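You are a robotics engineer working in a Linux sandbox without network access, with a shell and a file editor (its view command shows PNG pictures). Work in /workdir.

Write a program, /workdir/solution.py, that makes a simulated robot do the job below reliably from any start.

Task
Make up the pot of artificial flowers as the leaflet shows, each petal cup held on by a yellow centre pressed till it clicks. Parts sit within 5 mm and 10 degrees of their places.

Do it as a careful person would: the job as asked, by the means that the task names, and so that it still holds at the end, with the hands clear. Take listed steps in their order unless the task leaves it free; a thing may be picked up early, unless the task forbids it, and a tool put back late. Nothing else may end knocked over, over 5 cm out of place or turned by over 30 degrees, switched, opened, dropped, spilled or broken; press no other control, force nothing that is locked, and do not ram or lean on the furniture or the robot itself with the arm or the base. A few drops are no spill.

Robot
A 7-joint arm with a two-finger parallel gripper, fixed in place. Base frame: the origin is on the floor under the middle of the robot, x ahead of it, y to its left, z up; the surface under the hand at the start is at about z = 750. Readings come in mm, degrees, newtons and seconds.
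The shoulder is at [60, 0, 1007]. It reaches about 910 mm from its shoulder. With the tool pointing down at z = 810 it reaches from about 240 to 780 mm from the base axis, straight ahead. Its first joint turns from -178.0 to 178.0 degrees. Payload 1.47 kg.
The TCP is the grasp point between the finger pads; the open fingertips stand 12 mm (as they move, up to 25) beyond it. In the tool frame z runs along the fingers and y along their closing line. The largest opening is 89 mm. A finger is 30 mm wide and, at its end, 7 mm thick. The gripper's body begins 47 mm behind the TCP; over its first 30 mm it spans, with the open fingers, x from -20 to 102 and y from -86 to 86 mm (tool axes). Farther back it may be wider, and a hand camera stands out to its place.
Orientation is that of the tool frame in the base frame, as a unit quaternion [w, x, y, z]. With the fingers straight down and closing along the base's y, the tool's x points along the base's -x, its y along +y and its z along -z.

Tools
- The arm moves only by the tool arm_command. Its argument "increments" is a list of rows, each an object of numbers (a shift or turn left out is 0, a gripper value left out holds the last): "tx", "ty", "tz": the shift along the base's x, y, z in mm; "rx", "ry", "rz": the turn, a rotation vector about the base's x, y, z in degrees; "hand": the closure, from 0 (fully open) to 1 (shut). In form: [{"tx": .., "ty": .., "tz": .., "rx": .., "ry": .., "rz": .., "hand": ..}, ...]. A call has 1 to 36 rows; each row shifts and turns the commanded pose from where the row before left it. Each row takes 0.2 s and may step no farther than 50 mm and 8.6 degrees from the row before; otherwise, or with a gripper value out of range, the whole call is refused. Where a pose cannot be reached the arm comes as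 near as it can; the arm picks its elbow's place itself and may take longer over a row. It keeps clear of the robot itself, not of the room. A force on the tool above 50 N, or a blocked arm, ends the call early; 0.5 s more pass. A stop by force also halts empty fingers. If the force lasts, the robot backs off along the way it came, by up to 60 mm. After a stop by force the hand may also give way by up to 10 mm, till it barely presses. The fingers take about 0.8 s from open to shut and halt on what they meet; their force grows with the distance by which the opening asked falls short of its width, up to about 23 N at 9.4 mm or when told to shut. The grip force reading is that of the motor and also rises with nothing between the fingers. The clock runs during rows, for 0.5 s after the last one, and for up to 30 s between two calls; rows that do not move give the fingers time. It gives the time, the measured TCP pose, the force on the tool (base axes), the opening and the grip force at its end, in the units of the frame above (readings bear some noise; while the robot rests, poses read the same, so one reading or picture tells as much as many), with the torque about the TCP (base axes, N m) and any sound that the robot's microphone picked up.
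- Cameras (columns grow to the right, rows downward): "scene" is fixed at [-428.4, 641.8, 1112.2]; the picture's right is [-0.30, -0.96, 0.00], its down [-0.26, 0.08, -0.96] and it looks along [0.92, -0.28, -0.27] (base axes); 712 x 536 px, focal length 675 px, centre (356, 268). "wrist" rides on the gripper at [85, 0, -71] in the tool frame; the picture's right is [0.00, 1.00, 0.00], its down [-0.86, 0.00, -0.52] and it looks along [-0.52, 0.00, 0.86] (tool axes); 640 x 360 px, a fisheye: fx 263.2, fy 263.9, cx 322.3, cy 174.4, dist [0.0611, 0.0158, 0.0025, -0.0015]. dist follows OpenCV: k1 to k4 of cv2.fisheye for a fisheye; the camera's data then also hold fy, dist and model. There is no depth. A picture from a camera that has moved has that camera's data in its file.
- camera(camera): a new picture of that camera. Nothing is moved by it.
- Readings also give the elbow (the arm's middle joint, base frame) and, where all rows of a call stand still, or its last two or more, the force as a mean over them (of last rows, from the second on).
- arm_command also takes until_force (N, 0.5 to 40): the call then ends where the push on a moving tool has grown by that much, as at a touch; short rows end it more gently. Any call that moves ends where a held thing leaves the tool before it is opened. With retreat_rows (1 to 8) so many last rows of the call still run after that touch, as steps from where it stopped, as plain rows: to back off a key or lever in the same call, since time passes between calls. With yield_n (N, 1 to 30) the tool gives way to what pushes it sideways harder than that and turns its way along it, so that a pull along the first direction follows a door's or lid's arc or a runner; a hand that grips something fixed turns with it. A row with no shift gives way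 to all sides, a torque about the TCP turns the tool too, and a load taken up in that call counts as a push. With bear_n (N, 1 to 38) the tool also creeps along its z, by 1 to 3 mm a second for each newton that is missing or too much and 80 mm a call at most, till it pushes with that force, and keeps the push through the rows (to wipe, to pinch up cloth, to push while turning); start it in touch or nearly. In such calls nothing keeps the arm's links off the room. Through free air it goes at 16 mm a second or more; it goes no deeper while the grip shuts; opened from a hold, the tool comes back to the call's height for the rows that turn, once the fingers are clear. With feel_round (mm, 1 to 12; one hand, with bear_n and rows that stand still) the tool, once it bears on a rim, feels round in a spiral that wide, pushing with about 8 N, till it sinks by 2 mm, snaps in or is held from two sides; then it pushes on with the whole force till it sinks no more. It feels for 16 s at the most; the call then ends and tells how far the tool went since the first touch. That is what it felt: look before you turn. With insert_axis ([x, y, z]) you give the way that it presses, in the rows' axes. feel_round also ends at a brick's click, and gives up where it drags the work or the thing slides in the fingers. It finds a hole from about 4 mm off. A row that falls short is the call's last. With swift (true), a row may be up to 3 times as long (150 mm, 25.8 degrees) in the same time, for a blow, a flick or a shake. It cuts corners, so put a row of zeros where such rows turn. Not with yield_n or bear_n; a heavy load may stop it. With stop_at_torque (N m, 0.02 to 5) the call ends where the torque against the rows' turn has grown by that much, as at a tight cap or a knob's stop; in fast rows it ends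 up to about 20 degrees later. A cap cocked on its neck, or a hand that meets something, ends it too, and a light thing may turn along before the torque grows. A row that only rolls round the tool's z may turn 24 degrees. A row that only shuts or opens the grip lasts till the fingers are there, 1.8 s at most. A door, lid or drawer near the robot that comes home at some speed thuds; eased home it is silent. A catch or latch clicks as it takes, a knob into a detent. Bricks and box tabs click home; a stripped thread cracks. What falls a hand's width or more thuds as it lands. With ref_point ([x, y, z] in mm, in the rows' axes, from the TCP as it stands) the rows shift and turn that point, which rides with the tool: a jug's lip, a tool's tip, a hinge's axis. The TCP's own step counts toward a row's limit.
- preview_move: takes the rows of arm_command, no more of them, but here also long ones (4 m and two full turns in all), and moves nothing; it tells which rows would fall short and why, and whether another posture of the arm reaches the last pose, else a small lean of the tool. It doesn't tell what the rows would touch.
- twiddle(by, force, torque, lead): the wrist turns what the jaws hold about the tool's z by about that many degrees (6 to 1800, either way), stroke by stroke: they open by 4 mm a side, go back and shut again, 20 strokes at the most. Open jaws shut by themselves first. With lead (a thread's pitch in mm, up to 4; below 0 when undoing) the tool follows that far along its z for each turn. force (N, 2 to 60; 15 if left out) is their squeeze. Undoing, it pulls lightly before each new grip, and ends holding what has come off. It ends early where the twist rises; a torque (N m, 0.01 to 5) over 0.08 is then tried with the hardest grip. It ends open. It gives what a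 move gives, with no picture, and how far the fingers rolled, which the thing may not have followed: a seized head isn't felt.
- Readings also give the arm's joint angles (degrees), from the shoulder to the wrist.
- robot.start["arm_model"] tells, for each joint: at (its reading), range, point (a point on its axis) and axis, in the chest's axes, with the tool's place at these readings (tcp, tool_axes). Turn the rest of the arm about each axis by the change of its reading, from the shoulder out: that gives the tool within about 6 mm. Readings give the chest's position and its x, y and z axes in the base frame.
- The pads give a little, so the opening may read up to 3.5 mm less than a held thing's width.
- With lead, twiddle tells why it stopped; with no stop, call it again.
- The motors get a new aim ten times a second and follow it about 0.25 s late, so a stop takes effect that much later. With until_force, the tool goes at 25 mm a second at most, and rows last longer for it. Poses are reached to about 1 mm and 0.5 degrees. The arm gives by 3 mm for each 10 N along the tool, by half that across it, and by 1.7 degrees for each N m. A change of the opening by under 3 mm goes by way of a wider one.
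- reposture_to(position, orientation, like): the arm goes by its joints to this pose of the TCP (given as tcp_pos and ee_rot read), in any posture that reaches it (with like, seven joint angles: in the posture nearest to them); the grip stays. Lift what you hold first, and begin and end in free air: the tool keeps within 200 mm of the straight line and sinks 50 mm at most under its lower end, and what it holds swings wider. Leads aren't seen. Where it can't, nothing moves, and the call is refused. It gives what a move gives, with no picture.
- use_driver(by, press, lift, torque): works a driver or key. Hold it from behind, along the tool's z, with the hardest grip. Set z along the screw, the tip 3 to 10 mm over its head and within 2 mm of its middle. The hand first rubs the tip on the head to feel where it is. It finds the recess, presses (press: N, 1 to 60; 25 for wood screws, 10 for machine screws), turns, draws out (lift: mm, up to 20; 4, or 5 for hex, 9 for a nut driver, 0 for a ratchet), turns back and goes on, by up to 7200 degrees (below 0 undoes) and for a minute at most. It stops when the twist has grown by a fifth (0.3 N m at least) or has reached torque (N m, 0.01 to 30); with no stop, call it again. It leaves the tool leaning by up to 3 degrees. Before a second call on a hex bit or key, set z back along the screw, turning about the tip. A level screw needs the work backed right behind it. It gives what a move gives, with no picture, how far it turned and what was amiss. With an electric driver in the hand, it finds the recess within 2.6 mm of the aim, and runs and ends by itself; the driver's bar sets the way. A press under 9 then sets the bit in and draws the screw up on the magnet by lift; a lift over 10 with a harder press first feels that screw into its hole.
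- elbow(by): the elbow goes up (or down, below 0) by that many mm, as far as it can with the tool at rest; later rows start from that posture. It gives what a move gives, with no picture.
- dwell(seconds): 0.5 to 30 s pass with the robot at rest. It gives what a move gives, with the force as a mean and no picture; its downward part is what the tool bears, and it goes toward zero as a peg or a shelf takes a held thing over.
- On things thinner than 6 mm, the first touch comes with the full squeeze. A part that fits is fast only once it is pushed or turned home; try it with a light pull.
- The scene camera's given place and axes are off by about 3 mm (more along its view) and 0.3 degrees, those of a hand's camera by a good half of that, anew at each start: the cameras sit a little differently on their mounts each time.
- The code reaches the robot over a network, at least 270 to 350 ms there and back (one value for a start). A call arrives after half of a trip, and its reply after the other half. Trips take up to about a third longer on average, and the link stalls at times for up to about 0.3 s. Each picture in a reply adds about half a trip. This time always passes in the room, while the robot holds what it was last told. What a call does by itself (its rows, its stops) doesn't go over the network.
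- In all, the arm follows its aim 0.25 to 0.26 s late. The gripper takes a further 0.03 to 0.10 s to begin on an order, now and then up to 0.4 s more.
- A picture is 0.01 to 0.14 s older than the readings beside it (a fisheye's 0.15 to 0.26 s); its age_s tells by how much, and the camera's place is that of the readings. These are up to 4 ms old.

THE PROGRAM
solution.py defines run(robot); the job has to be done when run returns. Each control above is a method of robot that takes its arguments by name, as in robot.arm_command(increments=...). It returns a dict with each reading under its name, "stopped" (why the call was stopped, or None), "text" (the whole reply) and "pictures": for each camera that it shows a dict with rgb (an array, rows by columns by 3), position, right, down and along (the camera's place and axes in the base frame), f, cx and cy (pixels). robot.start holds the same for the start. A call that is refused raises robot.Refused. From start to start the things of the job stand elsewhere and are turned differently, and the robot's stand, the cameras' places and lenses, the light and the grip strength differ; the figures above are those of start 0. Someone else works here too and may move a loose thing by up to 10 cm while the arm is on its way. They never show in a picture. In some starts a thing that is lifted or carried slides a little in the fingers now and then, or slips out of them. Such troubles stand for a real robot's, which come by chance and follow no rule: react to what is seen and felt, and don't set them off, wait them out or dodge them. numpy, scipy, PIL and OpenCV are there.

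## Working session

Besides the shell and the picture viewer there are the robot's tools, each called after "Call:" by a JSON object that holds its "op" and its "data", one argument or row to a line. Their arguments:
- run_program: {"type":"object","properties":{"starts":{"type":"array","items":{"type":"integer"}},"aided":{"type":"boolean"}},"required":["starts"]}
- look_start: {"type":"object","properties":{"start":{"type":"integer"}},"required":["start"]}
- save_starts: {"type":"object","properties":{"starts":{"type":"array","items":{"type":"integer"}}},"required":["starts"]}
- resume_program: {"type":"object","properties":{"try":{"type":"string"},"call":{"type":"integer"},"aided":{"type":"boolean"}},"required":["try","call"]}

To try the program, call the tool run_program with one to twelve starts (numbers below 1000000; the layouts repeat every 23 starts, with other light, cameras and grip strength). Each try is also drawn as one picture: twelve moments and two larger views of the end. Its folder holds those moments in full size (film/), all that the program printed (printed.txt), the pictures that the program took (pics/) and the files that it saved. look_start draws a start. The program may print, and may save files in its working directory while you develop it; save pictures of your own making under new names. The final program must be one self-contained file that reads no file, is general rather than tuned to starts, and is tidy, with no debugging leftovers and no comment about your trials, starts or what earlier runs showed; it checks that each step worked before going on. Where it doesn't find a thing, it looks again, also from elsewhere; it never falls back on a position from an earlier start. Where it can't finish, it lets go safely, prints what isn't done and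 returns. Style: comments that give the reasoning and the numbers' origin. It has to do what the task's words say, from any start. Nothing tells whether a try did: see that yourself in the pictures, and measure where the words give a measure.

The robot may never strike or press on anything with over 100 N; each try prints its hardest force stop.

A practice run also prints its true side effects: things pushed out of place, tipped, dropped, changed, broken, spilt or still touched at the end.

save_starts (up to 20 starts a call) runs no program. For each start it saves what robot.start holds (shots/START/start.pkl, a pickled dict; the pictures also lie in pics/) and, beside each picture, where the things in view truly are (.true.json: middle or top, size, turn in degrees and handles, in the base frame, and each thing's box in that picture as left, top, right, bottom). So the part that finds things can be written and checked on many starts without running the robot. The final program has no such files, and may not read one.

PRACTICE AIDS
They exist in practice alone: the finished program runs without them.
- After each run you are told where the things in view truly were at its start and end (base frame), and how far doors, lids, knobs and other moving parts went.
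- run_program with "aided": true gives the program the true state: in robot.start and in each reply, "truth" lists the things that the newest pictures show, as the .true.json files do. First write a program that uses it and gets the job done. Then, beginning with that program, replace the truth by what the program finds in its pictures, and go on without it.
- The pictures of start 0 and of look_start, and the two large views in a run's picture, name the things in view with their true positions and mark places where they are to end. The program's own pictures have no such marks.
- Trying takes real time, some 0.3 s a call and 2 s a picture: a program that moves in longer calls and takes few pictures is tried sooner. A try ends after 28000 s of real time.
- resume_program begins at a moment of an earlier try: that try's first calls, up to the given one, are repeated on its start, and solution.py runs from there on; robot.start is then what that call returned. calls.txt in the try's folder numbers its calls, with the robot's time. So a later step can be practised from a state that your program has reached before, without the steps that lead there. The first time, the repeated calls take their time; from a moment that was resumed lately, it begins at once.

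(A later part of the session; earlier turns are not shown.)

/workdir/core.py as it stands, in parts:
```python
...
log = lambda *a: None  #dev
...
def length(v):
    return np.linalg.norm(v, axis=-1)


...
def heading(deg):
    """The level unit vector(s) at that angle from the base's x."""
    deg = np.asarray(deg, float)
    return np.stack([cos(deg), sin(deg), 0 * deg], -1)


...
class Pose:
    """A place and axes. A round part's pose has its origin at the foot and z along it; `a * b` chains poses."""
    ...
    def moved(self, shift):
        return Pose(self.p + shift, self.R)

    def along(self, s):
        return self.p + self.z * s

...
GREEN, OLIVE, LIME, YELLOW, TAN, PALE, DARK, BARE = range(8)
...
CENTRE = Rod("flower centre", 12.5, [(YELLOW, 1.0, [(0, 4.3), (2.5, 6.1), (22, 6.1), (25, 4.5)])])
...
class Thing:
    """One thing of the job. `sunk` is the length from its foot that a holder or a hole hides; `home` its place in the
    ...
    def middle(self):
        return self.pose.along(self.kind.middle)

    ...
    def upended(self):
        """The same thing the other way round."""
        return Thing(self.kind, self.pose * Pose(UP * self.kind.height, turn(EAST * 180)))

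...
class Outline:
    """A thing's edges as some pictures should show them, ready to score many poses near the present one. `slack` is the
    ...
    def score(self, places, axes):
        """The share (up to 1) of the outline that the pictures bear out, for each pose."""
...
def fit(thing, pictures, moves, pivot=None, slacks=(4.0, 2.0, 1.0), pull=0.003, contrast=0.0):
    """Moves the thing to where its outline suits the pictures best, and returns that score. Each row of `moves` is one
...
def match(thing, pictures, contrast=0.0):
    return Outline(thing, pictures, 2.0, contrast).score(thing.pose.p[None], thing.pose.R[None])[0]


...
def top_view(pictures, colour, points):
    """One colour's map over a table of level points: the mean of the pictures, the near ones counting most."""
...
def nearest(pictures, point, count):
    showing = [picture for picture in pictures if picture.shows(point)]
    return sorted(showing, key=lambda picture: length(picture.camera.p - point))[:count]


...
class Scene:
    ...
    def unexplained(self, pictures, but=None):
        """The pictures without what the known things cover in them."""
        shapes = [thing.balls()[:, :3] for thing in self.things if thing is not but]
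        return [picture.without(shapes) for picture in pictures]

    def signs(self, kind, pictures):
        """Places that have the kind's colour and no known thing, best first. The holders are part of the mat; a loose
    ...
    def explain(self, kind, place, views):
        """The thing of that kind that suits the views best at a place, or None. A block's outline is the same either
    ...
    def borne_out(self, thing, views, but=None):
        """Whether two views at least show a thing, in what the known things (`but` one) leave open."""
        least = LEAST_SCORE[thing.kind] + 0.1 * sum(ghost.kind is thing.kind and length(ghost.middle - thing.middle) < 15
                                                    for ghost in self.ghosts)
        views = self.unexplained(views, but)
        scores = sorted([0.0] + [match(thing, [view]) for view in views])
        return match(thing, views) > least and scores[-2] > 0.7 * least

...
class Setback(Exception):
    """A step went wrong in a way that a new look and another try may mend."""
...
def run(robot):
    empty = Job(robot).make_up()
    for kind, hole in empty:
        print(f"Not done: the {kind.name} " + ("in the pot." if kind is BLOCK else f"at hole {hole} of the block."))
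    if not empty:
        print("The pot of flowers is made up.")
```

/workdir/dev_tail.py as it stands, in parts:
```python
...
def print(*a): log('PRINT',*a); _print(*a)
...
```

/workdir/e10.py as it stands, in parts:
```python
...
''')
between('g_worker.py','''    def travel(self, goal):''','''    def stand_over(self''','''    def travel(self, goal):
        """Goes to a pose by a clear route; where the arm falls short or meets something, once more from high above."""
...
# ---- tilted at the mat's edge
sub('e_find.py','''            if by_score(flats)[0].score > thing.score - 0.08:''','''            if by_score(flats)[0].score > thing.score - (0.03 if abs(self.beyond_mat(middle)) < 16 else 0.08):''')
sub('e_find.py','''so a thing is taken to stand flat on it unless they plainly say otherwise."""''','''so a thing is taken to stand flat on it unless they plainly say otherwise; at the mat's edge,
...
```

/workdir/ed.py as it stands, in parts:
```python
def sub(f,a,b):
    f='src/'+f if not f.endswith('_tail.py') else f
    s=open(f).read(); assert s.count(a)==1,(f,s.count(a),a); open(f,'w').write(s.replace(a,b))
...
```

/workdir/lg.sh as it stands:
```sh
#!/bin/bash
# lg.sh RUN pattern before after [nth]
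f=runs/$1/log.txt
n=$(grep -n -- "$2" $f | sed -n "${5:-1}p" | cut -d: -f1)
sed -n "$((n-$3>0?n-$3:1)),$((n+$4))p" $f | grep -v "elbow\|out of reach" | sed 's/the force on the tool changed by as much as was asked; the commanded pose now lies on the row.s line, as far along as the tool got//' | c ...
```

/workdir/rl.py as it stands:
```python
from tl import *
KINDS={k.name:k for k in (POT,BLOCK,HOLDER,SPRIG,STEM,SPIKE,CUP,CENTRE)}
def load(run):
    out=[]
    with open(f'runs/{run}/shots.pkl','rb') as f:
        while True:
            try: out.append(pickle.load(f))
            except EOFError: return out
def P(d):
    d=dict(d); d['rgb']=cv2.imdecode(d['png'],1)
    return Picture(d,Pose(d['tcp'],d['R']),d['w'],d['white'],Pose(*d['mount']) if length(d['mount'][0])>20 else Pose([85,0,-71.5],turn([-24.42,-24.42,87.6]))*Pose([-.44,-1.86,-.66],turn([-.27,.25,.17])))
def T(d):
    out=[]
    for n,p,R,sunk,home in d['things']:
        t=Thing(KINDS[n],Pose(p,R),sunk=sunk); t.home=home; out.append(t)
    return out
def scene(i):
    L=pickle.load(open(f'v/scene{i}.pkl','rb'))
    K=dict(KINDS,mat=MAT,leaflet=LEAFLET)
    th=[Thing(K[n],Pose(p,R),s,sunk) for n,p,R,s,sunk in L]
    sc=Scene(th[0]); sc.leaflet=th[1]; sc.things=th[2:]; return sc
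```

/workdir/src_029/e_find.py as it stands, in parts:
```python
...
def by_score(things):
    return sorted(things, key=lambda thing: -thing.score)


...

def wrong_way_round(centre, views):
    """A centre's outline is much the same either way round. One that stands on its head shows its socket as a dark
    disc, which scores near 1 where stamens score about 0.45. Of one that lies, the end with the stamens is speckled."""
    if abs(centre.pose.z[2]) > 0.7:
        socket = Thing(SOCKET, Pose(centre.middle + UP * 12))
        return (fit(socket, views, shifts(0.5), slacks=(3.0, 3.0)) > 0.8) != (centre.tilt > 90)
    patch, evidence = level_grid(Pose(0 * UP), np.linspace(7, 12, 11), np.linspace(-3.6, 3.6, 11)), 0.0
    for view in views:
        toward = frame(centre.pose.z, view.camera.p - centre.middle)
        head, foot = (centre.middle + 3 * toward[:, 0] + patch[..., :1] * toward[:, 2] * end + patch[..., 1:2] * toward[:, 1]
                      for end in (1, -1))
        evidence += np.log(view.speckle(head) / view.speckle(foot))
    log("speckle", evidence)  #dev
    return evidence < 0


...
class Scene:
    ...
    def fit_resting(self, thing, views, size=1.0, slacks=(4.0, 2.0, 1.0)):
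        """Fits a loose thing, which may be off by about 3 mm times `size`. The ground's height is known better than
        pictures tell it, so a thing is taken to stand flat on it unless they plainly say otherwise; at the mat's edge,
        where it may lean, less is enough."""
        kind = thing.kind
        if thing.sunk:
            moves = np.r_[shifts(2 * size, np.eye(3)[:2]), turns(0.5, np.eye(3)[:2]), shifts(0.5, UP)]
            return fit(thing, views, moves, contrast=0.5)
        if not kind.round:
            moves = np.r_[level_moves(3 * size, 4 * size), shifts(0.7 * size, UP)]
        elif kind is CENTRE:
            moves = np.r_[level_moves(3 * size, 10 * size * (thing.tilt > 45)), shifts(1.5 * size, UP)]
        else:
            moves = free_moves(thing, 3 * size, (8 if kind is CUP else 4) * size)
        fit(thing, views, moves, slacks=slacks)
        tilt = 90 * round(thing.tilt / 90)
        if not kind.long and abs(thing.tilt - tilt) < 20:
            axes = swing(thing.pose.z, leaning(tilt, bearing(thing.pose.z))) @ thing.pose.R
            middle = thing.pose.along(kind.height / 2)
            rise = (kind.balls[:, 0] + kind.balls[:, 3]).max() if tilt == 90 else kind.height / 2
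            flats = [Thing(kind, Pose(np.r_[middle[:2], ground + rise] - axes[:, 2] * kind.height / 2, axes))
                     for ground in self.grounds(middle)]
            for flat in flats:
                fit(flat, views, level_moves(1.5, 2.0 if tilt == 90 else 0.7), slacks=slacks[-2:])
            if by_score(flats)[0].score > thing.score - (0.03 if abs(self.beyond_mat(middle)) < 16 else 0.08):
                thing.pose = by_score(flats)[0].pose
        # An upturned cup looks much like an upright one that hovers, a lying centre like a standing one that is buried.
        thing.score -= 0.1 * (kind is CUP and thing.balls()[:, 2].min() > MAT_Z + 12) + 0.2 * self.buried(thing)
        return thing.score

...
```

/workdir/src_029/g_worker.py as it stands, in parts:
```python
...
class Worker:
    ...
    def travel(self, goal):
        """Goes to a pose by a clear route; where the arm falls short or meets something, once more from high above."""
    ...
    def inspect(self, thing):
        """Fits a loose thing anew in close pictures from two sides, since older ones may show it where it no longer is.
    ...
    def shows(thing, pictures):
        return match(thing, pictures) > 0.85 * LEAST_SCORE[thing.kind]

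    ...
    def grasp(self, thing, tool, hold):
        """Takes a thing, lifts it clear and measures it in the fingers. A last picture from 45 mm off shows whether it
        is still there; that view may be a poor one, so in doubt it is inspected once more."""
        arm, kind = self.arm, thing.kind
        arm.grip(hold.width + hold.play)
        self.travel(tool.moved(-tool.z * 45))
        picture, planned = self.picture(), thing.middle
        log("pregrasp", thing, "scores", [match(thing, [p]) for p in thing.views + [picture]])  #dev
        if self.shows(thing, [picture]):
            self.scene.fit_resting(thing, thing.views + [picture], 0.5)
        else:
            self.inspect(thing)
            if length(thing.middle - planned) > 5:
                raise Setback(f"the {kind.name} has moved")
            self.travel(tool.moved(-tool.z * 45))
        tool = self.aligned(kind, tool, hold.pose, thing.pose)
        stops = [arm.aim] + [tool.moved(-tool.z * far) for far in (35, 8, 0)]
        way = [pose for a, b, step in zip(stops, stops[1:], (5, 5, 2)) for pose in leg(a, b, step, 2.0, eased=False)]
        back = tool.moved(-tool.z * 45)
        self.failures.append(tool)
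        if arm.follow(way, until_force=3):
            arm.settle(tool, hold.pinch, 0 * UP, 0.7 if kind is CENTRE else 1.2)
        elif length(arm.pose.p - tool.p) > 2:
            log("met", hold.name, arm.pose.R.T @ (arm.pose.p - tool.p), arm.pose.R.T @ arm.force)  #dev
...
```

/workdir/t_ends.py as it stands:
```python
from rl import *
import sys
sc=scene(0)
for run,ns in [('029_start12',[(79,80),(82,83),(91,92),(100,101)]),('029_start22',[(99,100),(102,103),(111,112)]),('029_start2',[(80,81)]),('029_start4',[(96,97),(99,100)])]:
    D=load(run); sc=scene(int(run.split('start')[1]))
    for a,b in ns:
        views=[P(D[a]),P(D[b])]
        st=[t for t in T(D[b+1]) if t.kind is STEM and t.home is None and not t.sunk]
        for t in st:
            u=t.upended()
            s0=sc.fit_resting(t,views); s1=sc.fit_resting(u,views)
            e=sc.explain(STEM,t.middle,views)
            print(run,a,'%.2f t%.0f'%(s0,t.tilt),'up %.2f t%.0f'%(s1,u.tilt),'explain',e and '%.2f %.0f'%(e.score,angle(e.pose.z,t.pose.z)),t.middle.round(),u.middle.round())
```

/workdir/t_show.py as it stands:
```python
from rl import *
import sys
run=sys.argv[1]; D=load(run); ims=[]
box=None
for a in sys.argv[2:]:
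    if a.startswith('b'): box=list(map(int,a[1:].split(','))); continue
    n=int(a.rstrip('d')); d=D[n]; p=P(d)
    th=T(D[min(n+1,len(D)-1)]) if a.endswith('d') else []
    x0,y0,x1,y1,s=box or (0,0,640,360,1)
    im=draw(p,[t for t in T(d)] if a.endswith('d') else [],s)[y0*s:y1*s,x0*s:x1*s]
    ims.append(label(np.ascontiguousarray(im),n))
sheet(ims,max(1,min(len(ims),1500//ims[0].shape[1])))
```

View /workdir/v/a.png

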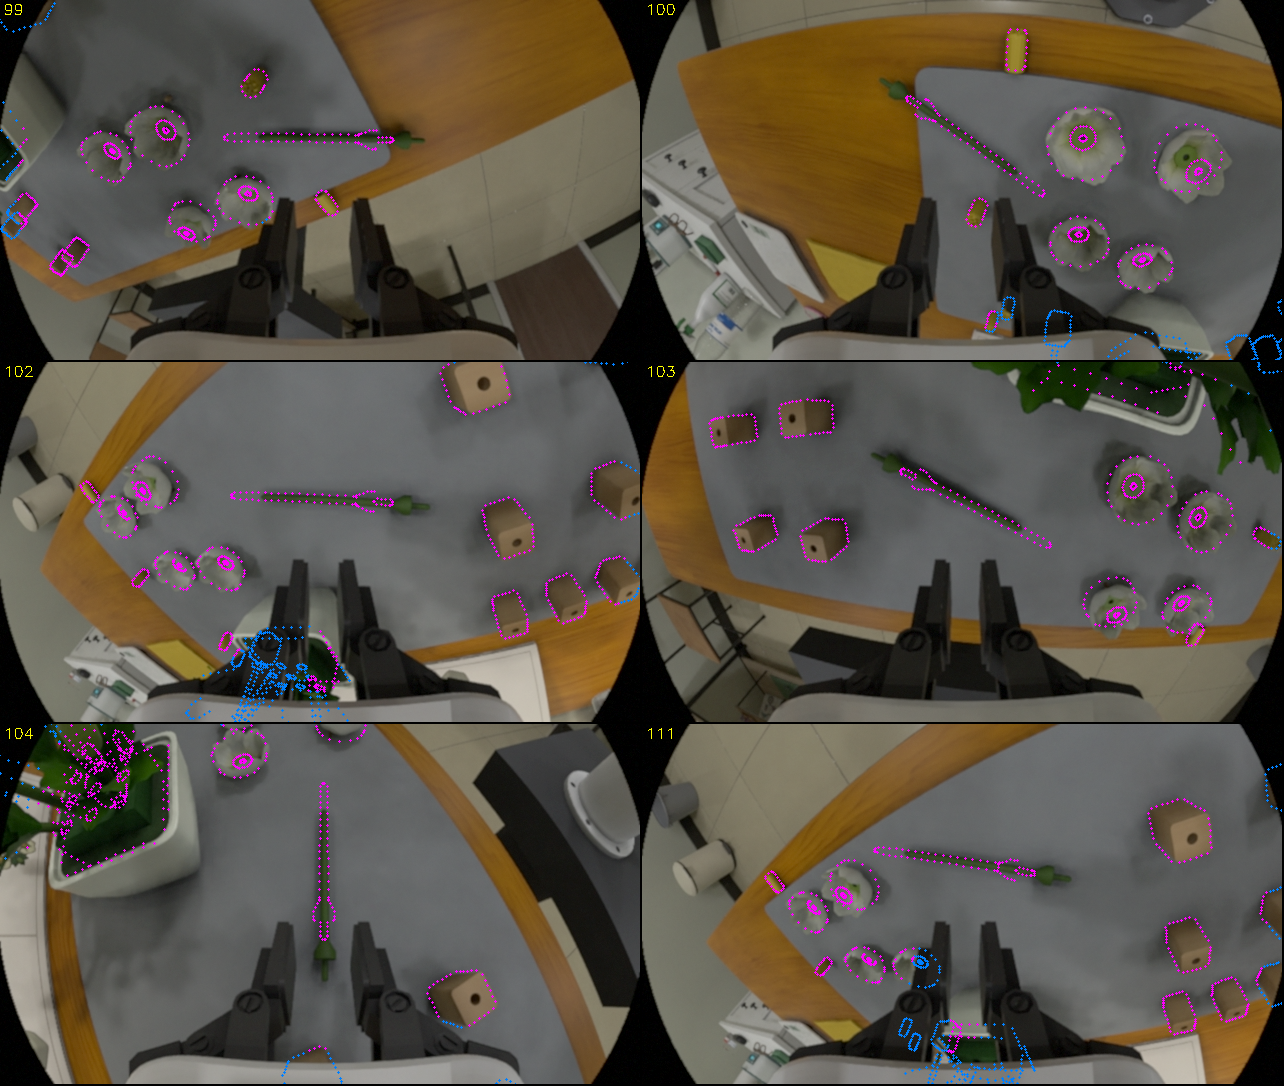

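```bash
cd /workdir && python - <<'E'
from ed import *
sub('e_find.py','''        fit(thing, views, moves, slacks=slacks)
        tilt = 90''','''        fit(thing, views, moves, slacks=slacks)
        if kind.long:
            other = slid_along(thing, views)
            if other.score > thing.score + 0.02 and fit(other, views, moves / 2, slacks=slacks[-2:]) > thing.score + 0.04:
                thing.pose, thing.score = other.pose, other.score
        tilt = 90''')
sub('e_find.py','''def wrong_way_round(''','''def slid_along(rod, views):
    """Most of a rod's outline also suits one that has slid along itself or lies the other way round; the best of these."""
    tries = []
    for each in (rod, rod.upended()):
        feet = each.pose.along(np.arange(-60, 61, 2.0)[:, None])
        scores = Outline(each, views, 2.0).score(feet, np.tile(each.pose.R, (len(feet), 1, 1)))
        tries.append(Thing(rod.kind, Pose(feet[scores.argmax()], each.pose.R), scores.max()))
    return by_score(tries)[0]


def wrong_way_round(''')
sub('g_worker.py','''        if self.shows(thing, [picture]):
            self.scene.fit_resting(thing, thing.views + [picture], 0.5)
        else:
            self.inspect(thing)
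            if length(thing.middle - planned) > 5:
                raise Setback(f"the {kind.name} has moved")
            self.travel(tool.moved(-tool.z * 45))
''','''        in_doubt = not self.shows(thing, [picture])
        if in_doubt:
            self.inspect(thing)
        else:
            self.scene.fit_resting(thing, thing.views + [picture], 0.5)
        if length(thing.middle - planned) > 6:
            raise Setback(f"the {kind.name} has moved")
        if in_doubt:
            self.travel(tool.moved(-tool.z * 45))
''')
E
python build.py; python t_ends.py; W=200 ./lg.sh 029_start7 "met (12 90 -10" 30 16 1
```

```text
2204 lines
029_start12 79 0.82 t88 up 0.82 t88 explain 0.83 0 [554. 191. 765.] [554. 191. 765.]
029_start12 82 0.89 t87 up 0.90 t87 explain 0.91 0 [ 91. 529. 765.] [ 91. 529. 765.]
029_start12 91 0.95 t88 up 0.96 t88 explain 0.97 0 [296. 380. 766.] [296. 380. 765.]
029_start12 100 0.94 t88 up 0.94 t87 explain 0.94 0 [230. 387. 766.] [230. 387. 766.]
029_start22 99 0.73 t90 up 0.73 t90 explain 0.75 0 [ 317. -413.  760.] [ 317. -413.  760.]
029_start22 102 0.91 t88 up 0.91 t88 explain 0.91 0 [447. -16. 765.] [447. -16. 765.]
029_start22 111 0.90 t88 up 0.90 t88 explain 0.91 0 [392. -42. 765.] [392. -42. 765.]
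029_start2 80 0.70 t93 up 0.62 t95 explain 0.73 0 [399. 363. 758.] [400. 362. 755.]
029_start4 96 0.79 t68 up 0.79 t68 explain 0.80 0 [428. 529. 800.] [428. 529. 800.]
029_start4 99 0.78 t69 up 0.78 t69 explain 0.78 0 [428. 529. 800.] [428. 529. 800.]
c540 p142 inspect <centre [367.4 -236.9 762.5] t0.0 b0 s0.87> moved [-0.1 0.4 0.0] scores (0.87 0.84)
c540 p142 fetch <centre [367.4 -236.9 762.5] t0.0 b0 s0.87> cost 1.92 1.45 (0.59 0.63 9.36)
c543 p143 pregrasp <centre [367.4 -236.9 762.5] t0.0 b0 s0.87> scores (0.87 0.84 0.97)
c545 p143 grasp (18 -24 -9 4 14) width 12.00 force [-0.4 -0.3 0.5] err [0.8 0.0 0.2]
c547 p144 held <centre [367.9 -237.8 787.9] t0.3 b54 s0.71> foot [-0.2 -0.4 -0.3] turn 0.31 (0.71 0.69) shows 0.71
c551 p146 held <centre [511.9 172.0 969.6] t18.5 b87 s0.77> foot [0.1 -0.2 0.1] turn 0.08 (0.77 0.76) shows 0.77
c551 p146 stem <flower [509.7 139.5 868.5] t18.8 b86 s0.55> tip moved [0.5 0.6 -0.2] (0.48 0.56)
c561 p146    >> (heard: snap stopped in row 23: )
c561 p146 push flower centre foot [-0.5 0.9 1.1] force [0.4 0.5 -0.7] True (heard: snap)
c565 p147 check <centre [510.5 161.5 931.3] t19.1 b87 s0.91> [-0.5 0.6 -0.2]
c565 p147 == flower centre (-1 0)
c571 p149 inspect <centre [593.0 -141.9 770.5] t0.0 b0 s0.98> moved [-0.4 -0.2 0.0] scores (0.97 0.99)
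c571 p149 fetch <centre [593.0 -141.9 770.5] t0.0 b0 s0.98> cost 1.98 1.49 (0.53 9.59)
c574 p150 pregrasp <centre [593.0 -141.9 770.5] t0.0 b0 s0.98> scores (0.97 0.99 0.98)
c577 p150 grasp (18 -24 -9 4 14) width 12.00 force [0.2 -0.4 0.0] err [-0.4 0.2 -0.2]
c579 p151 held <centre [593.4 -141.1 796.4] t0.3 b-109 s0.88> foot [-0.3 -0.3 -0.3] turn 0.22 (0.88 0.86) shows 0.88
c583 p153 held <centre [441.7 111.0 968.5] t18.7 b178 s0.81> foot [0.0 0.4 -0.0] turn 0.56 (0.81 0.75) shows 0.81
c583 p153 stem <flower [476.6 108.4 868.5] t18.6 b177 s0.49> tip moved [-0.4 -1.1 0.2] (0.38 0.57)
c586 p153    >> (heard: snap stopped in row 22: )
c586 p153 push flower centre foot [-0.2 1.6 0.9] force [0.9 -0.1 -0.0] True (heard: snap)
c590 p154 check <centre [454.1 110.6 931.1] t19.3 b176 s0.95> [-1.4 1.2 -0.5]
c590 p154 == flower centre (0 -1)
c594 p156 speckle -1.31
c594 p156 inspect <centre [708.4 -312.6 756.1] t90.0 b6 s0.47> moved [-3.8 1.4 0.0] scores (0.47 0.50)
c594 p156 fetch <centre [708.4 -312.6 756.1] t90.0 b6 s0.47> cost inf 1.47 (9.39)
c594 p156 shift 14.96 39
c598 p157 pregrasp <centre [708.4 -312.6 756.1] t90.0 b6 s0.47> scores (0.47 0.50 0.38)
c602 p159 speckle 1.01
c602 p159 inspect <centre [708.8 -312.7 756.1] t90.0 b7 s0.49> moved [0.4 -0.1 0.0] scores (0.50 0.47)
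c604 p159 met (12 90 -10 4.50 14) [-1.5 0.7 -2.4] [-0.5 1.0 -1.3]
c605 p159 PRINT Setback: a finger met something on its way to the flower centre.
c605 p159 == flower centre (0 -1)
c609 p161 speckle 1.17
c609 p161 inspect <centre [709.1 -312.5 756.1] t90.0 b7 s0.50> moved [0.3 0.2 0.0] scores (0.49 0.46)
c609 p161 fetch <centre [709.1 -312.5 756.1] t90.0 b7 s0.50> cost inf 1.47 (10.03)
c609 p161 shift 14.34 39
c612 p162 pregrasp <centre [709.1 -312.5 756.1] t90.0 b7 s0.50> scores (0.49 0.46 0.47)
c613 p162 met (12 -90 10 4.50 14) [1.2 0.1 -2.4] [-0.1 -0.1 -1.3]
c614 p162 PRINT Setback: a finger met something on its way to the flower centre.
c614 p162 == flower centre (0 -1)
c618 p164 speckle 1.13
c618 p164 inspect <centre [709.0 -312.9 756.1] t90.0 b6 s0.50> moved [-0.1 -0.5 0.0] scores (0.50 0.44)
c618 p164 fetch <centre [709.0 -312.9 756.1] t90.0 b6 s0.50> cost inf 1.47 (10.70)
c618 p164 shift 14.99 39
c621 p165 pregrasp <centre [709.0 -312.9 756.1] t90.0 b6 s0.50> scores (0.50 0.44 0.52)
c622 p165 met (12 -120 -11.50 4 14) [1.5 -0.4 -1.4] [0.8 -0.5 -1.4]
```

```bash
cd /workdir && python t_show.py 029_start7 155d 156d 157d 162d 174d 177d; python - <<'E'
from rl import *
D=load('029_start7')
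for n in (3,10,130,155,156,162,174,177,182,184,186,220):
    print(n,[(t['name'],t['centre'],t.get('tilt')) for t in D[n]['truth'] or [] if 'cent' in t['name'] or 'yellow' in t['name']])
E
W=200 ./lg.sh 029_start7 "missed the flower centre" 3 28 1 | grep -v speckle
```

```text
3 [('flower centre', [593.0, -142.0, 770.0], 0)]
10 [('flower centre', [593.0, -142.0, 770.0], 0)]
130 [('flower centre', [593.0, -142.0, 770.0], 0)]
155 [('flower centre', [454.0, 110.0, 933.0], 19)]
156 [('flower centre', [454.0, 110.0, 933.0], 19)]
162 [('flower centre', [454.0, 110.0, 933.0], 19)]
174 [('flower centre', [454.0, 110.0, 933.0], 19)]
177 [('flower centre', [454.0, 110.0, 933.0], 19)]
182 [('flower centre', [454.0, 110.0, 933.0], 19)]
184 [('flower centre', [454.0, 110.0, 933.0], 19)]
186 [('flower centre', [454.0, 110.0, 933.0], 19)]
220 [('flower centre', [454.0, 108.0, 933.0], 19)]
c647 p173 shift 19.06 39
c650 p174 pregrasp <centre [717.1 -312.4 756.1] t90.0 b4 s0.50> scores (0.48 0.45 0.50)
c663 p174 grasp (12 -120 -11.50 4 14) width 3.30 force [-0.2 -2.5 7.8] err [-0.5 -1.1 1.2]
c665 p174 PRINT Setback: the fingers missed the flower centre.
c665 p174 == flower centre (0 -1)
c670 p176 inspect <centre [722.9 -306.7 756.1] t90.0 b6 s0.45> moved [5.1 5.6 0.0] scores (0.48 0.42)
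c670 p176 fetch <centre [722.9 -306.7 756.1] t90.0 b6 s0.45> cost inf 1.47 (13.81)
c670 p176 shift 18.86 39
c673 p177 pregrasp <centre [722.9 -306.7 756.1] t90.0 b6 s0.45> scores (0.48 0.42 0.46)
c675 p177 grasp (12 90 0 4.50 14) width 3.10 force [0.0 -0.7 0.5] err [-0.1 0.2 2.2]
c677 p177 PRINT Setback: the fingers missed the flower centre.
c677 p177 == flower centre (0 -1)
c681 p179 inspect <centre [728.1 -301.7 756.1] t90.0 b9 s0.48> moved [5.4 5.1 0.0] scores (0.45 0.50)
c681 p179 fetch <centre [728.1 -301.7 756.1] t90.0 b9 s0.48> cost inf 1.47 (13.94)
c681 p179 shift 18.98 39
c684 p180 pregrasp <centre [728.1 -301.7 756.1] t90.0 b9 s0.48> scores (0.45 0.50 0.35)
c688 p182 inspect <centre [727.9 -301.9 756.1] t90.0 b10 s0.45> moved [-0.2 -0.2 0.0] scores (0.42 0.47)
c691 p182 grasp (12 -90 -10 4.50 14) width 3.50 force [0.0 0.1 0.9] err [-0.1 -0.3 2.1]
c693 p182 PRINT Setback: the fingers missed the flower centre.
c693 p182 == flower centre (0 -1)
c697 p184 inspect <centre [730.8 -297.4 756.1] t90.0 b9 s0.39> moved [3.0 4.4 0.0] scores (0.34 0.42)
c697 p184 PRINT Setback: the flower centre is not where it was taken to be.
c703 p187 search <centre [593.5 -294.6 756.1] t90.0 b-174 s0.53>
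c703 p187 stock
c703 p187 == bud spike (0 0)
c707 p189 inspect <spike [567.9 -52.7 848.2] t0.2 b77 s0.66> moved [-0.7 0.1 -0.2] scores (0.63 0.68)
c707 p189 fetch <spike [567.9 -52.7 848.2] t0.2 b77 s0.66> cost 0.06 0.00 (0.20)
c710 p190 pregrasp <spike [567.9 -52.7 848.2] t0.2 b77 s0.66> scores (0.63 0.68 0.57)
```

View /workdir/v/a.png

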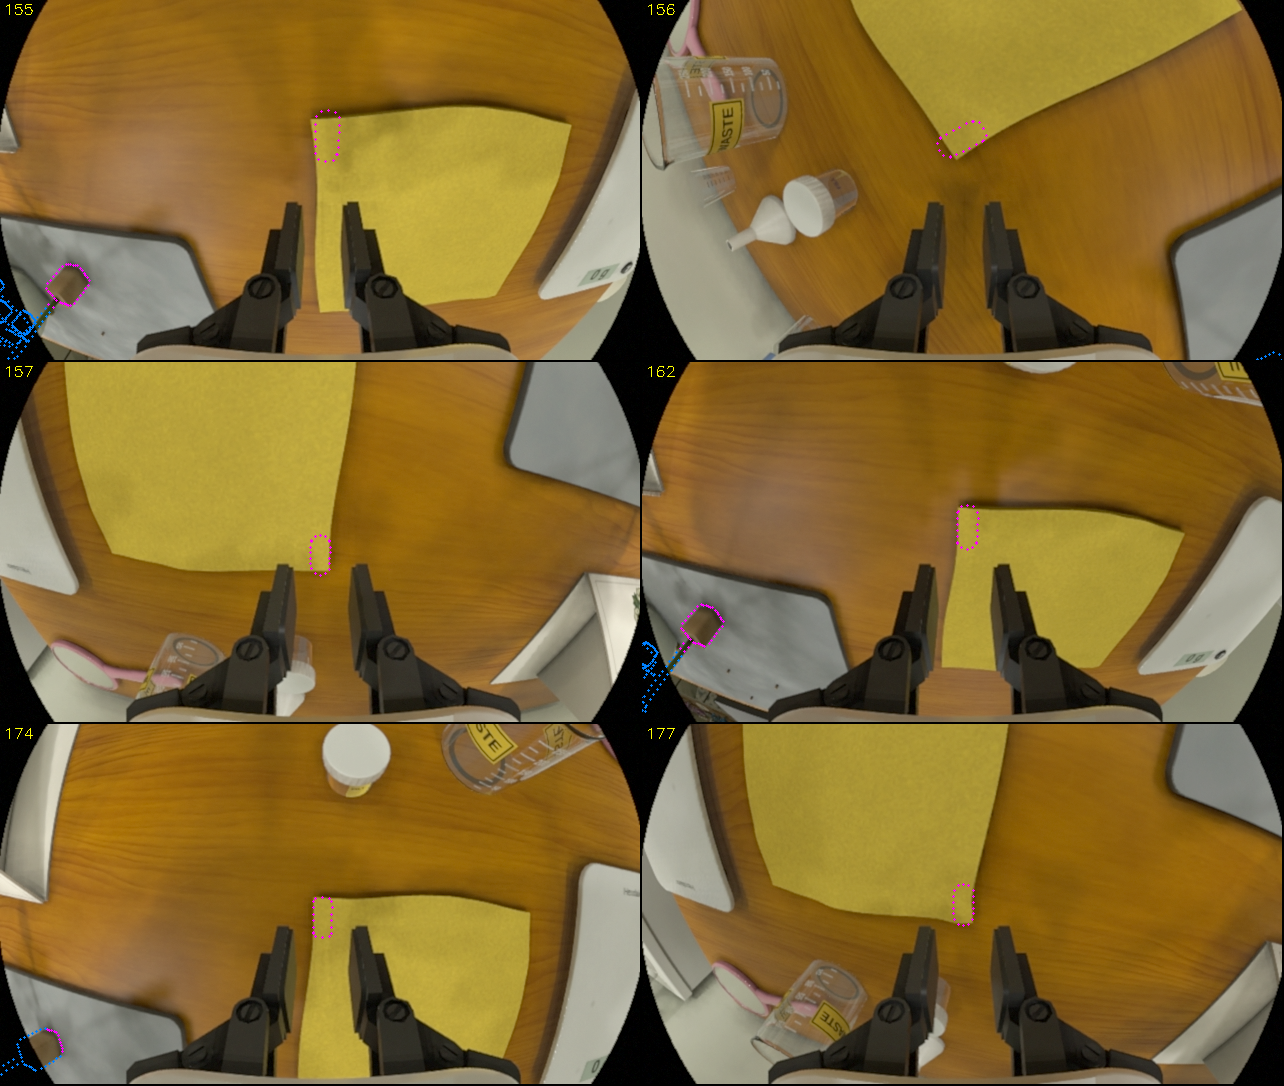

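```bash
cd /workdir && python - <<'E'
import glob,re,collections,numpy as np
S=collections.defaultdict(list)
for f in glob.glob('runs/02[4-9]_*/log.txt'):
    for l in open(f):
        m=re.match(r'c\d+ p(\d+) (inspect|stock|search|pregrasp)',l)
        if m:
            for k,t,s in re.findall(r'<(\w+) \[[^\]]*\] t([\d.]+) b\S+ s([-\d.]+)>',l):
                if m[2]=='pregrasp': s=re.findall(r'([-\d.]+)\)',l)[-1]
                S[k,m[2],'lie' if float(t)>45 else 'up'].append((float(s),f[5:-8]+':'+m[1]))
for k in sorted(S):
    v=sorted(S[k]); a=np.array([x[0] for x in v])
    if k[0] in('centre','cup','spike','stem','sprig','block') and k[1]!='pregrasp': print(k,len(a),np.percentile(a,[0,2,10,50]).round(2),[x for x in v if '029_start7' not in x[1]][:3] if k[0]=='centre' or k[1]=='inspect' else '')
E
W=200 ./lg.sh 029_start7 "slipped out" 6 8 2
```

```text
('block', 'inspect', 'lie') 7 [0.76 0.76 0.78 0.86] [(0.76, '027_start10:22'), (0.79, '027_start2:25'), (0.84, '027_start16:22')]
('block', 'inspect', 'up') 60 [0.79 0.89 0.92 0.94] [(0.79, '027_start16:28'), (0.89, '029_start9:16'), (0.9, '024_start32:16')]
('block', 'search', 'lie') 4 [0.77 0.77 0.79 0.92] 
('block', 'search', 'up') 2 [0.9  0.9  0.9  0.92] 
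('block', 'stock', 'up') 54 [0.83 0.87 0.91 0.94] 
('centre', 'inspect', 'lie') 116 [0.   0.   0.38 0.87] [(0.0, '026_start19:225'), (-0.0, '026_start19:236'), (0.0, '026_start19:249')]
('centre', 'inspect', 'up') 219 [0.75 0.8  0.86 0.97] [(0.75, '024_start1:134'), (0.76, '028_start48:113'), (0.77, '027_start2:169')]
('centre', 'search', 'lie') 23 [0.53 0.53 0.55 0.67] [(0.55, '026_start19:369'), (0.56, '026_start19:374'), (0.57, '026_start19:364')]
('centre', 'search', 'up') 5 [0.65 0.67 0.77 0.95] [(0.65, '027_start2:194'), (0.94, '024_start18:139'), (0.95, '026_start15:139')]
('centre', 'stock', 'lie') 9 [0.94 0.94 0.94 0.95] [(0.94, '024_start17:8'), (0.94, '024_start8:8'), (0.95, '024_start22:8')]
('centre', 'stock', 'up') 207 [0.71 0.79 0.91 0.97] [(0.71, '026_start15:8'), (0.71, '027_start15:8'), (0.72, '025_start15:8')]
('cup', 'inspect', 'lie') 8 [0.04 0.06 0.12 0.44] [(0.04, '027_start2:130'), (0.16, '027_start2:148'), (0.4, '027_start2:113')]
('cup', 'inspect', 'up') 282 [0.   0.02 0.4  0.53] [(0.0, '024_start13:120'), (0.0, '027_start3:82'), (0.0, '027_start7:102')]
('cup', 'search', 'lie') 3 [0.73 0.73 0.73 0.73] 
('cup', 'search', 'up') 28 [0.37 0.42 0.48 0.66] 
('cup', 'stock', 'lie') 3 [0.38 0.39 0.41 0.55] 
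('cup', 'stock', 'up') 215 [0.5  0.53 0.57 0.71] 
('spike', 'inspect', 'lie') 70 [0.47 0.62 0.86 0.92] [(0.47, '027_start15:149'), (0.6, '027_start10:164'), (0.65, '029_start17:165')]
('spike', 'inspect', 'up') 51 [0.59 0.62 0.63 0.67] [(0.59, '024_start11:143'), (0.62, '027_start2:206'), (0.62, '028_start47:146')]
('spike', 'search', 'lie') 21 [0.54 0.54 0.6  0.88] 
('spike', 'search', 'up') 1 [0.71 0.71 0.71 0.71] 
('spike', 'stock', 'up') 54 [0.62 0.64 0.69 0.72] 
('sprig', 'inspect', 'lie') 298 [0.   0.7  0.81 0.96] [(-0.0, '028_start50:29'), (0.6, '029_start4:31'), (0.65, '029_start4:23')]
('sprig', 'search', 'lie') 7 [0.47 0.5  0.63 0.76] 
('sprig', 'stock', 'lie') 216 [0.51 0.63 0.73 0.86] 
('stem', 'inspect', 'lie') 87 [0.   0.   0.52 0.69] [(0.0, '029_start0:69'), (0.0, '029_start1:85'), (0.0, '029_start2:87')]
('stem', 'inspect', 'up') 213 [0.08 0.6  0.63 0.74] [(0.08, '029_start5:214'), (0.55, '024_start11:70'), (0.57, '027_start10:77')]
('stem', 'search', 'lie') 5 [0.65 0.66 0.68 0.72] 
('stem', 'search', 'up') 1 [0.57 0.57 0.57 0.57] 
('stem', 'stock', 'up') 217 [0.3  0.34 0.46 0.65] 
c519 p135 inspect <centre [430.0 -197.4 770.5] t0.0 b0 s0.96> moved [-0.1 0.3 0.0] scores (0.98 0.94)
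c519 p135 fetch <centre [430.0 -197.4 770.5] t0.0 b0 s0.96> cost 1.92 1.45 (0.45 0.49 0.52)
c522 p136 pregrasp <centre [430.0 -197.4 770.5] t0.0 b0 s0.96> scores (0.98 0.94 0.94)
c527 p136 grasp (18 -24 -9 4 14) width 12.60 force [-0.3 0.3 -0.2] err [0.2 -0.2 -0.2]
c529 p137 held <centre [428.9 -198.1 796.0] t0.5 b25 s0.75> foot [-0.5 -0.5 -0.5] turn 0.50 (0.75 0.71) shows 0.75
c530 p137    >> (heard: thud stopped in row 20: the held thing left the tool; the commanded pose is now the measured one)
c530 p137 PRINT Setback: it slipped out of the fingers.
c536 p140 search <centre [712.1 -314.0 756.1] t90.0 b178 s0.62>
c536 p140 stock
c536 p140 == flower centre (0 1)
c540 p142 inspect <centre [367.4 -236.9 762.5] t0.0 b0 s0.87> moved [-0.1 0.4 0.0] scores (0.87 0.84)
c540 p142 fetch <centre [367.4 -236.9 762.5] t0.0 b0 s0.87> cost 1.92 1.45 (0.59 0.63 9.36)
c543 p143 pregrasp <centre [367.4 -236.9 762.5] t0.0 b0 s0.87> scores (0.87 0.84 0.97)
c545 p143 grasp (18 -24 -9 4 14) width 12.00 force [-0.4 -0.3 0.5] err [0.8 0.0 0.2]
c547 p144 held <centre [367.9 -237.8 787.9] t0.3 b54 s0.71> foot [-0.2 -0.4 -0.3] turn 0.31 (0.71 0.69) shows 0.71
```

```bash
cd /workdir && grep -h "inspect <centre.*t90\|search <centre" runs/02[4-9]_*/log.txt /dev/null -H | sed 's/runs.//; s/.log.txt:c[0-9]*//; s/moved.*scores//' | awk '{s=$0; match($0,/s-?[0-9.]+>/); v=substr($0,RSTART+1,RLENGTH-2)+0; if (v<0.8 && v>0.3) print}' | grep -v 029_start7 | cut -c1-110; python t_show.py 029_start7 138d 139d 140d 185d 186d 187d
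```

```text
024_start17 p184 inspect <centre [513.2 12.4 757.9] t90.0 b-43 s0.76>  (0.73 0.79)
024_start18 p128 inspect <centre [718.3 306.5 757.4] t90.0 b-48 s0.77>  (0.80 0.75)
024_start8 p144 inspect <centre [381.6 97.1 757.6] t90.0 b-137 s0.79>  (0.83 0.76)
026_start19 p223 inspect <centre [396.0 443.2 762.7] t90.0 b-151 s0.70>  (0.56 0.84)
026_start19 p228 search <centre [395.9 443.0 763.6] t90.0 b-151 s0.72>
026_start19 p256 inspect <centre [394.6 438.1 765.7] t90.0 b-175 s0.51>  (0.06 0.95)
026_start19 p290 inspect <centre [391.9 437.0 769.8] t90.0 b-179 s0.49>  (0.00 0.98)
026_start19 p298 search <centre [396.1 475.6 763.3] t90.0 b177 s0.67>
026_start19 p354 inspect <centre [388.6 474.1 764.7] t90.0 b-6 s0.63>  (0.42 0.85)
026_start19 p359 search <centre [658.4 215.9 756.6] t90.0 b-126 s0.59>
026_start19 p361 inspect <centre [659.8 215.0 753.1] t90.0 b-131 s0.37>  (0.29 0.48)
026_start19 p364 search <centre [658.2 213.7 754.0] t90.0 b-128 s0.57>
026_start19 p366 inspect <centre [659.8 215.0 753.4] t90.0 b-131 s0.37>  (0.31 0.48)
026_start19 p369 search <centre [767.0 318.1 754.5] t90.0 b144 s0.55>
026_start19 p371 inspect <centre [768.3 315.9 753.1] t90.0 b140 s0.39>  (0.32 0.49)
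026_start19 p374 search <centre [767.0 317.5 754.9] t90.0 b144 s0.56>
026_start19 p376 inspect <centre [768.7 315.9 753.2] t90.0 b140 s0.38>  (0.31 0.49)
027_start2 p194 search <centre [515.3 -99.4 770.5] t0.0 b0 s0.65>
027_start21 p142 inspect <centre [647.2 44.0 757.3] t90.0 b-179 s0.78>  (0.72 0.85)
027_start21 p145 inspect <centre [647.4 43.6 757.0] t90.0 b-180 s0.78>  (0.77 0.79)
027_start21 p152 search <centre [648.1 93.9 757.3] t90.0 b-2 s0.74>
027_start3 p147 search <centre [449.8 90.5 764.6] t90.0 b-154 s0.66>
027_start3 p174 search <centre [709.8 -362.5 755.4] t90.0 b-172 s0.58>
027_start3 p176 inspect <centre [708.2 -362.4 753.3] t90.0 b-175 s0.49>  (0.49 0.49)
027_start3 p179 inspect <centre [710.8 -359.5 753.3] t90.0 b-176 s0.47>  (0.47 0.46)
027_start3 p182 inspect <centre [713.1 -355.7 753.4] t90.0 b-177 s0.48>  (0.47 0.49)
027_start3 p185 inspect <centre [715.4 -355.1 752.5] t90.0 b-178 s0.48>  (0.47 0.49)
027_start6 p140 inspect <centre [683.7 193.2 756.8] t90.0 b130 s0.70>  (0.61 0.84)
027_start7 p156 search <centre [586.8 56.5 763.9] t90.0 b-105 s0.61>
028_start52 p157 search <centre [496.7 306.1 764.1] t90.0 b167 s0.58>
```

View /workdir/v/a.png

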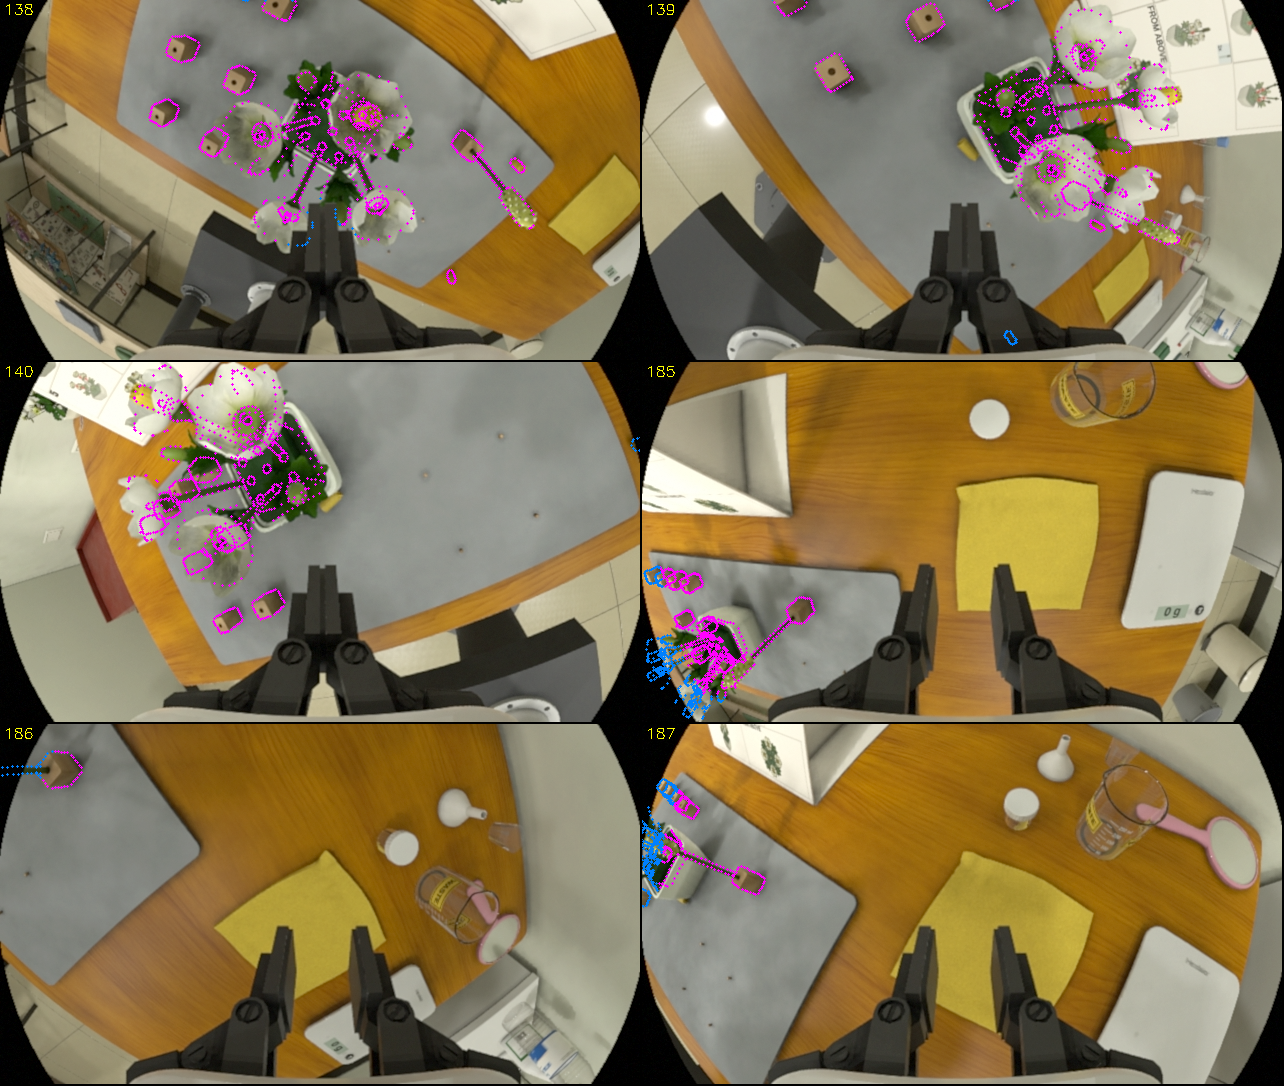

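```bash
cd /workdir && python - <<'E'
from ed import *
sub('e_find.py','''        """Whether two views at least show a thing, in what the known things (`but` one) leave open."""
''','''        """Whether two views at least show a thing, in what the known things (`but` one) leave open. The corner of
        anything large and yellow has half of a centre's outline, but fills a quarter or more of a ring round it."""
        if thing.kind is CENTRE:
            ring = thing.middle + np.array([18, 24, 30])[:, None, None] * heading(np.arange(0, 360, 15.0))
            if top_view(views, YELLOW, ring)[0].mean() > 0.18:
                return False
''')
E
python build.py; cat > t_srch.py <<'E'
from rl import *
import sys,time
import core
def go(run,ns,kind):
    D=load(run); sc=scene(int(run.split('start')[1])%23)
    sc.things=[t for t in T(D[ns[0]])]
    pics=[P(D[n]) for n in ns]
    t0=time.time(); places=sc.signs(kind,pics)[:8]
    print(run,ns,'signs',len(places))
    for at in places:
        v=nearest(pics,at,4); t=sc.explain(kind,at,v)
        if t:
            v=nearest(pics,t.middle,4)
            ring = t.middle + np.array([18, 24, 30])[:, None, None] * heading(np.arange(0, 360, 15.0))
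            print('  ',at.round(),t.middle.round(),'t%.0f s%.2f'%(t.tilt,t.score),sc.borne_out(t,v),'ring %.2f'%top_view(v,YELLOW,ring)[0].mean(),[round(match(t,[p]),2) for p in v],[round(match(t,[p]),2) for p in sc.unexplained(v)])
if __name__=='__main__':
    go('029_start7',[138,139,140],CENTRE)
    go('029_start7',[185,186,187],CENTRE)
    go('027_start3',[145,146,147],CENTRE)
    go('027_start7',[154,155,156],CENTRE)
    go('028_start52',[155,156,157],CENTRE)
    go('026_start19',[367,368,369],CENTRE)
E
python t_srch.py
```

```text
2209 lines
029_start7 [138, 139, 140] signs 8
   [ 714. -306.  761.] [ 712. -314.  756.] t90 s0.62 False ring 0.44 [np.float64(0.59), np.float64(0.65)] [np.float64(0.59), np.float64(0.63)]
   [ 562. -308.  761.] [ 567. -316.  756.] t90 s0.55 False ring 0.42 [np.float64(0.59), np.float64(0.52)] [np.float64(0.59), np.float64(0.52)]
   [ 724. -391.  761.] [ 730. -393.  756.] t90 s0.47 False ring 0.58 [np.float64(0.45)] [np.float64(0.45)]
   [ 719. -351.  761.] [ 724. -350.  756.] t90 s0.38 False ring 0.59 [np.float64(0.3), np.float64(0.44)] [np.float64(0.3), np.float64(0.44)]
   [ 627. -303.  761.] [ 629. -312.  756.] t90 s0.44 False ring 0.61 [np.float64(0.44), np.float64(0.45)] [np.float64(0.44), np.float64(0.45)]
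   [ 717. -323.  761.] [ 718. -320.  756.] t90 s0.60 False ring 0.47 [np.float64(0.55), np.float64(0.66)] [np.float64(0.55), np.float64(0.62)]
   [ 644. -303.  761.] [ 643. -312.  756.] t90 s0.44 False ring 0.61 [np.float64(0.45), np.float64(0.44)] [np.float64(0.45), np.float64(0.44)]
   [ 584. -306.  761.] [ 585. -314.  756.] t90 s0.45 False ring 0.60 [np.float64(0.45), np.float64(0.44)] [np.float64(0.45), np.float64(0.44)]
029_start7 [185, 186, 187] signs 8
   [ 737. -298.  761.] [ 740. -302.  756.] t90 s0.56 False ring 0.39 [np.float64(0.54), np.float64(0.53), np.float64(0.56)] [np.float64(0.54), np.float64(0.53), np.float64(0.56)]
   [ 589. -298.  761.] [ 587. -302.  756.] t90 s0.54 False ring 0.39 [np.float64(0.54), np.float64(0.53)] [np.float64(0.54), np.float64(0.53)]
   [ 589. -378.  761.] [ 587. -376.  756.] t90 s0.43 False ring 0.55 [np.float64(0.43)] [np.float64(0.43)]
   [ 589. -338.  761.] [ 586. -339.  756.] t90 s0.42 False ring 0.44 [np.float64(0.41)] [np.float64(0.41)]
   [ 589. -356.  761.] [ 587. -356.  756.] t90 s0.46 False ring 0.57 [np.float64(0.37), np.float64(0.52)] [np.float64(0.37), np.float64(0.52)]
   [ 749. -381.  761.] [ 751. -381.  756.] t90 s0.43 False ring 0.56 [np.float64(0.44), np.float64(0.39), np.float64(0.38)] [np.float64(0.44), np.float64(0.39), np.float64(0.38)]
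   [ 609. -296.  761.] [ 610. -294.  756.] t90 s0.39 False ring 0.56 [np.float64(0.38), np.float64(0.39)] [np.float64(0.38), np.float64(0.39)]
   [ 592. -316.  761.] [ 587. -318.  756.] t90 s0.41 False ring 0.58 [np.float64(0.37), np.float64(0.45)] [np.float64(0.37), np.float64(0.45)]
027_start3 [145, 146, 147] signs 8
   [449.  90. 761.] [450.  91. 764.] t90 s0.66 True ring 0.02 [np.float64(0.99), np.float64(0.98), np.float64(0.0)] [np.float64(0.99), np.float64(0.98), np.float64(0.0)]
   [ 561. -359.  761.] [ 561. -371.  756.] t90 s0.48 False ring 0.39 [np.float64(0.44)] [np.float64(0.44)]
   [ 671. -358.  761.] [ 674. -366.  756.] t90 s0.41 False ring 0.67 [np.float64(0.41)] [np.float64(0.4)]
   [ 706. -440.  761.] [ 713. -437.  756.] t90 s0.13 False ring 0.56 [np.float64(0.13)] [np.float64(0.0)]
   [ 678. -375.  761.] [ 692. -370.  756.] t90 s0.53 False ring 0.61 [np.float64(0.54)] [np.float64(0.0)]
   [ 564. -424.  761.] [ 562. -425.  756.] t90 s0.45 False ring 0.56 [np.float64(0.45)] [np.float64(0.45)]
   [ 564. -436.  761.] [ 563. -436.  756.] t90 s0.45 False ring 0.56 [np.float64(0.45)] [np.float64(0.45)]
   [ 561. -391.  761.] [ 563. -383.  756.] t90 s0.54 False ring 0.53 [np.float64(0.5)] [np.float64(0.5)]
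027_start7 [154, 155, 156] signs 3
   [587.  57. 761.] [587.  56. 764.] t90 s0.61 True ring 0.06 [np.float64(0.99), np.float64(0.94), np.float64(-0.09)] [np.float64(0.99), np.float64(0.94), np.float64(0.0)]
   [377. 507. 761.] [382. 512. 756.] t90 s0.56 False ring 0.33 [np.float64(0.55)] [np.float64(0.99)]
   [212. 347. 761.] [210. 348. 756.] t90 s0.60 False ring 0.26 [np.float64(0.59)] [np.float64(0.99)]
028_start52 [155, 156, 157] signs 2
   [496. 305. 761.] [497. 306. 764.] t90 s0.58 True ring 0.00 [np.float64(0.99), np.float64(0.0), np.float64(0.75)] [np.float64(0.99), np.float64(0.0), np.float64(0.98)]
   [-130.  553.  761.] [-142.  558.  756.] t90 s0.49 False ring 0.04 [np.float64(0.49)] [np.float64(0.49)]
026_start19 [367, 368, 369] signs 8
   [760. 317. 761.] [757. 316. 756.] t90 s0.52 False ring 0.39 [np.float64(0.55), np.float64(0.5), np.float64(0.46)] [np.float64(0.55), np.float64(0.5), np.float64(0.46)]
   [657. 209. 761.] [659. 204. 756.] t90 s0.53 False ring 0.38 [np.float64(0.5), np.float64(0.53), np.float64(0.53)] [np.float64(0.5), np.float64(0.53), np.float64(0.53)]
   [826. 266. 761.] [830. 268. 756.] t90 s0.42 False ring 0.57 [np.float64(0.45), np.float64(0.37)] [np.float64(0.45), np.float64(0.37)]
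   [  3. 434. 761.] [  2. 436. 756.] t90 s0.42 False ring 0.05 [np.float64(0.44)] [np.float64(0.44)]
   [835. 257. 761.] [837. 261. 756.] t90 s0.42 False ring 0.57 [np.float64(0.45), np.float64(0.38)] [np.float64(0.45), np.float64(0.38)]
   [684. 183. 761.] [684. 181. 756.] t90 s0.41 False ring 0.57 [np.float64(0.39), np.float64(0.42), np.float64(0.4)] [np.float64(0.39), np.float64(0.42), np.float64(0.4)]
   [797. 290. 761.] [798. 293. 756.] t90 s0.39 False ring 0.59 [np.float64(0.36), np.float64(0.37), np.float64(0.42)] [np.float64(0.36), np.float64(0.37), np.float64(0.42)]
   [688. 245. 761.] [690. 250. 756.] t90 s0.42 False ring 0.57 [np.float64(0.43), np.float64(0.37), np.float64(0.41)] [np.float64(0.43), np.float64(0.37), np.float64(0.41)]
```

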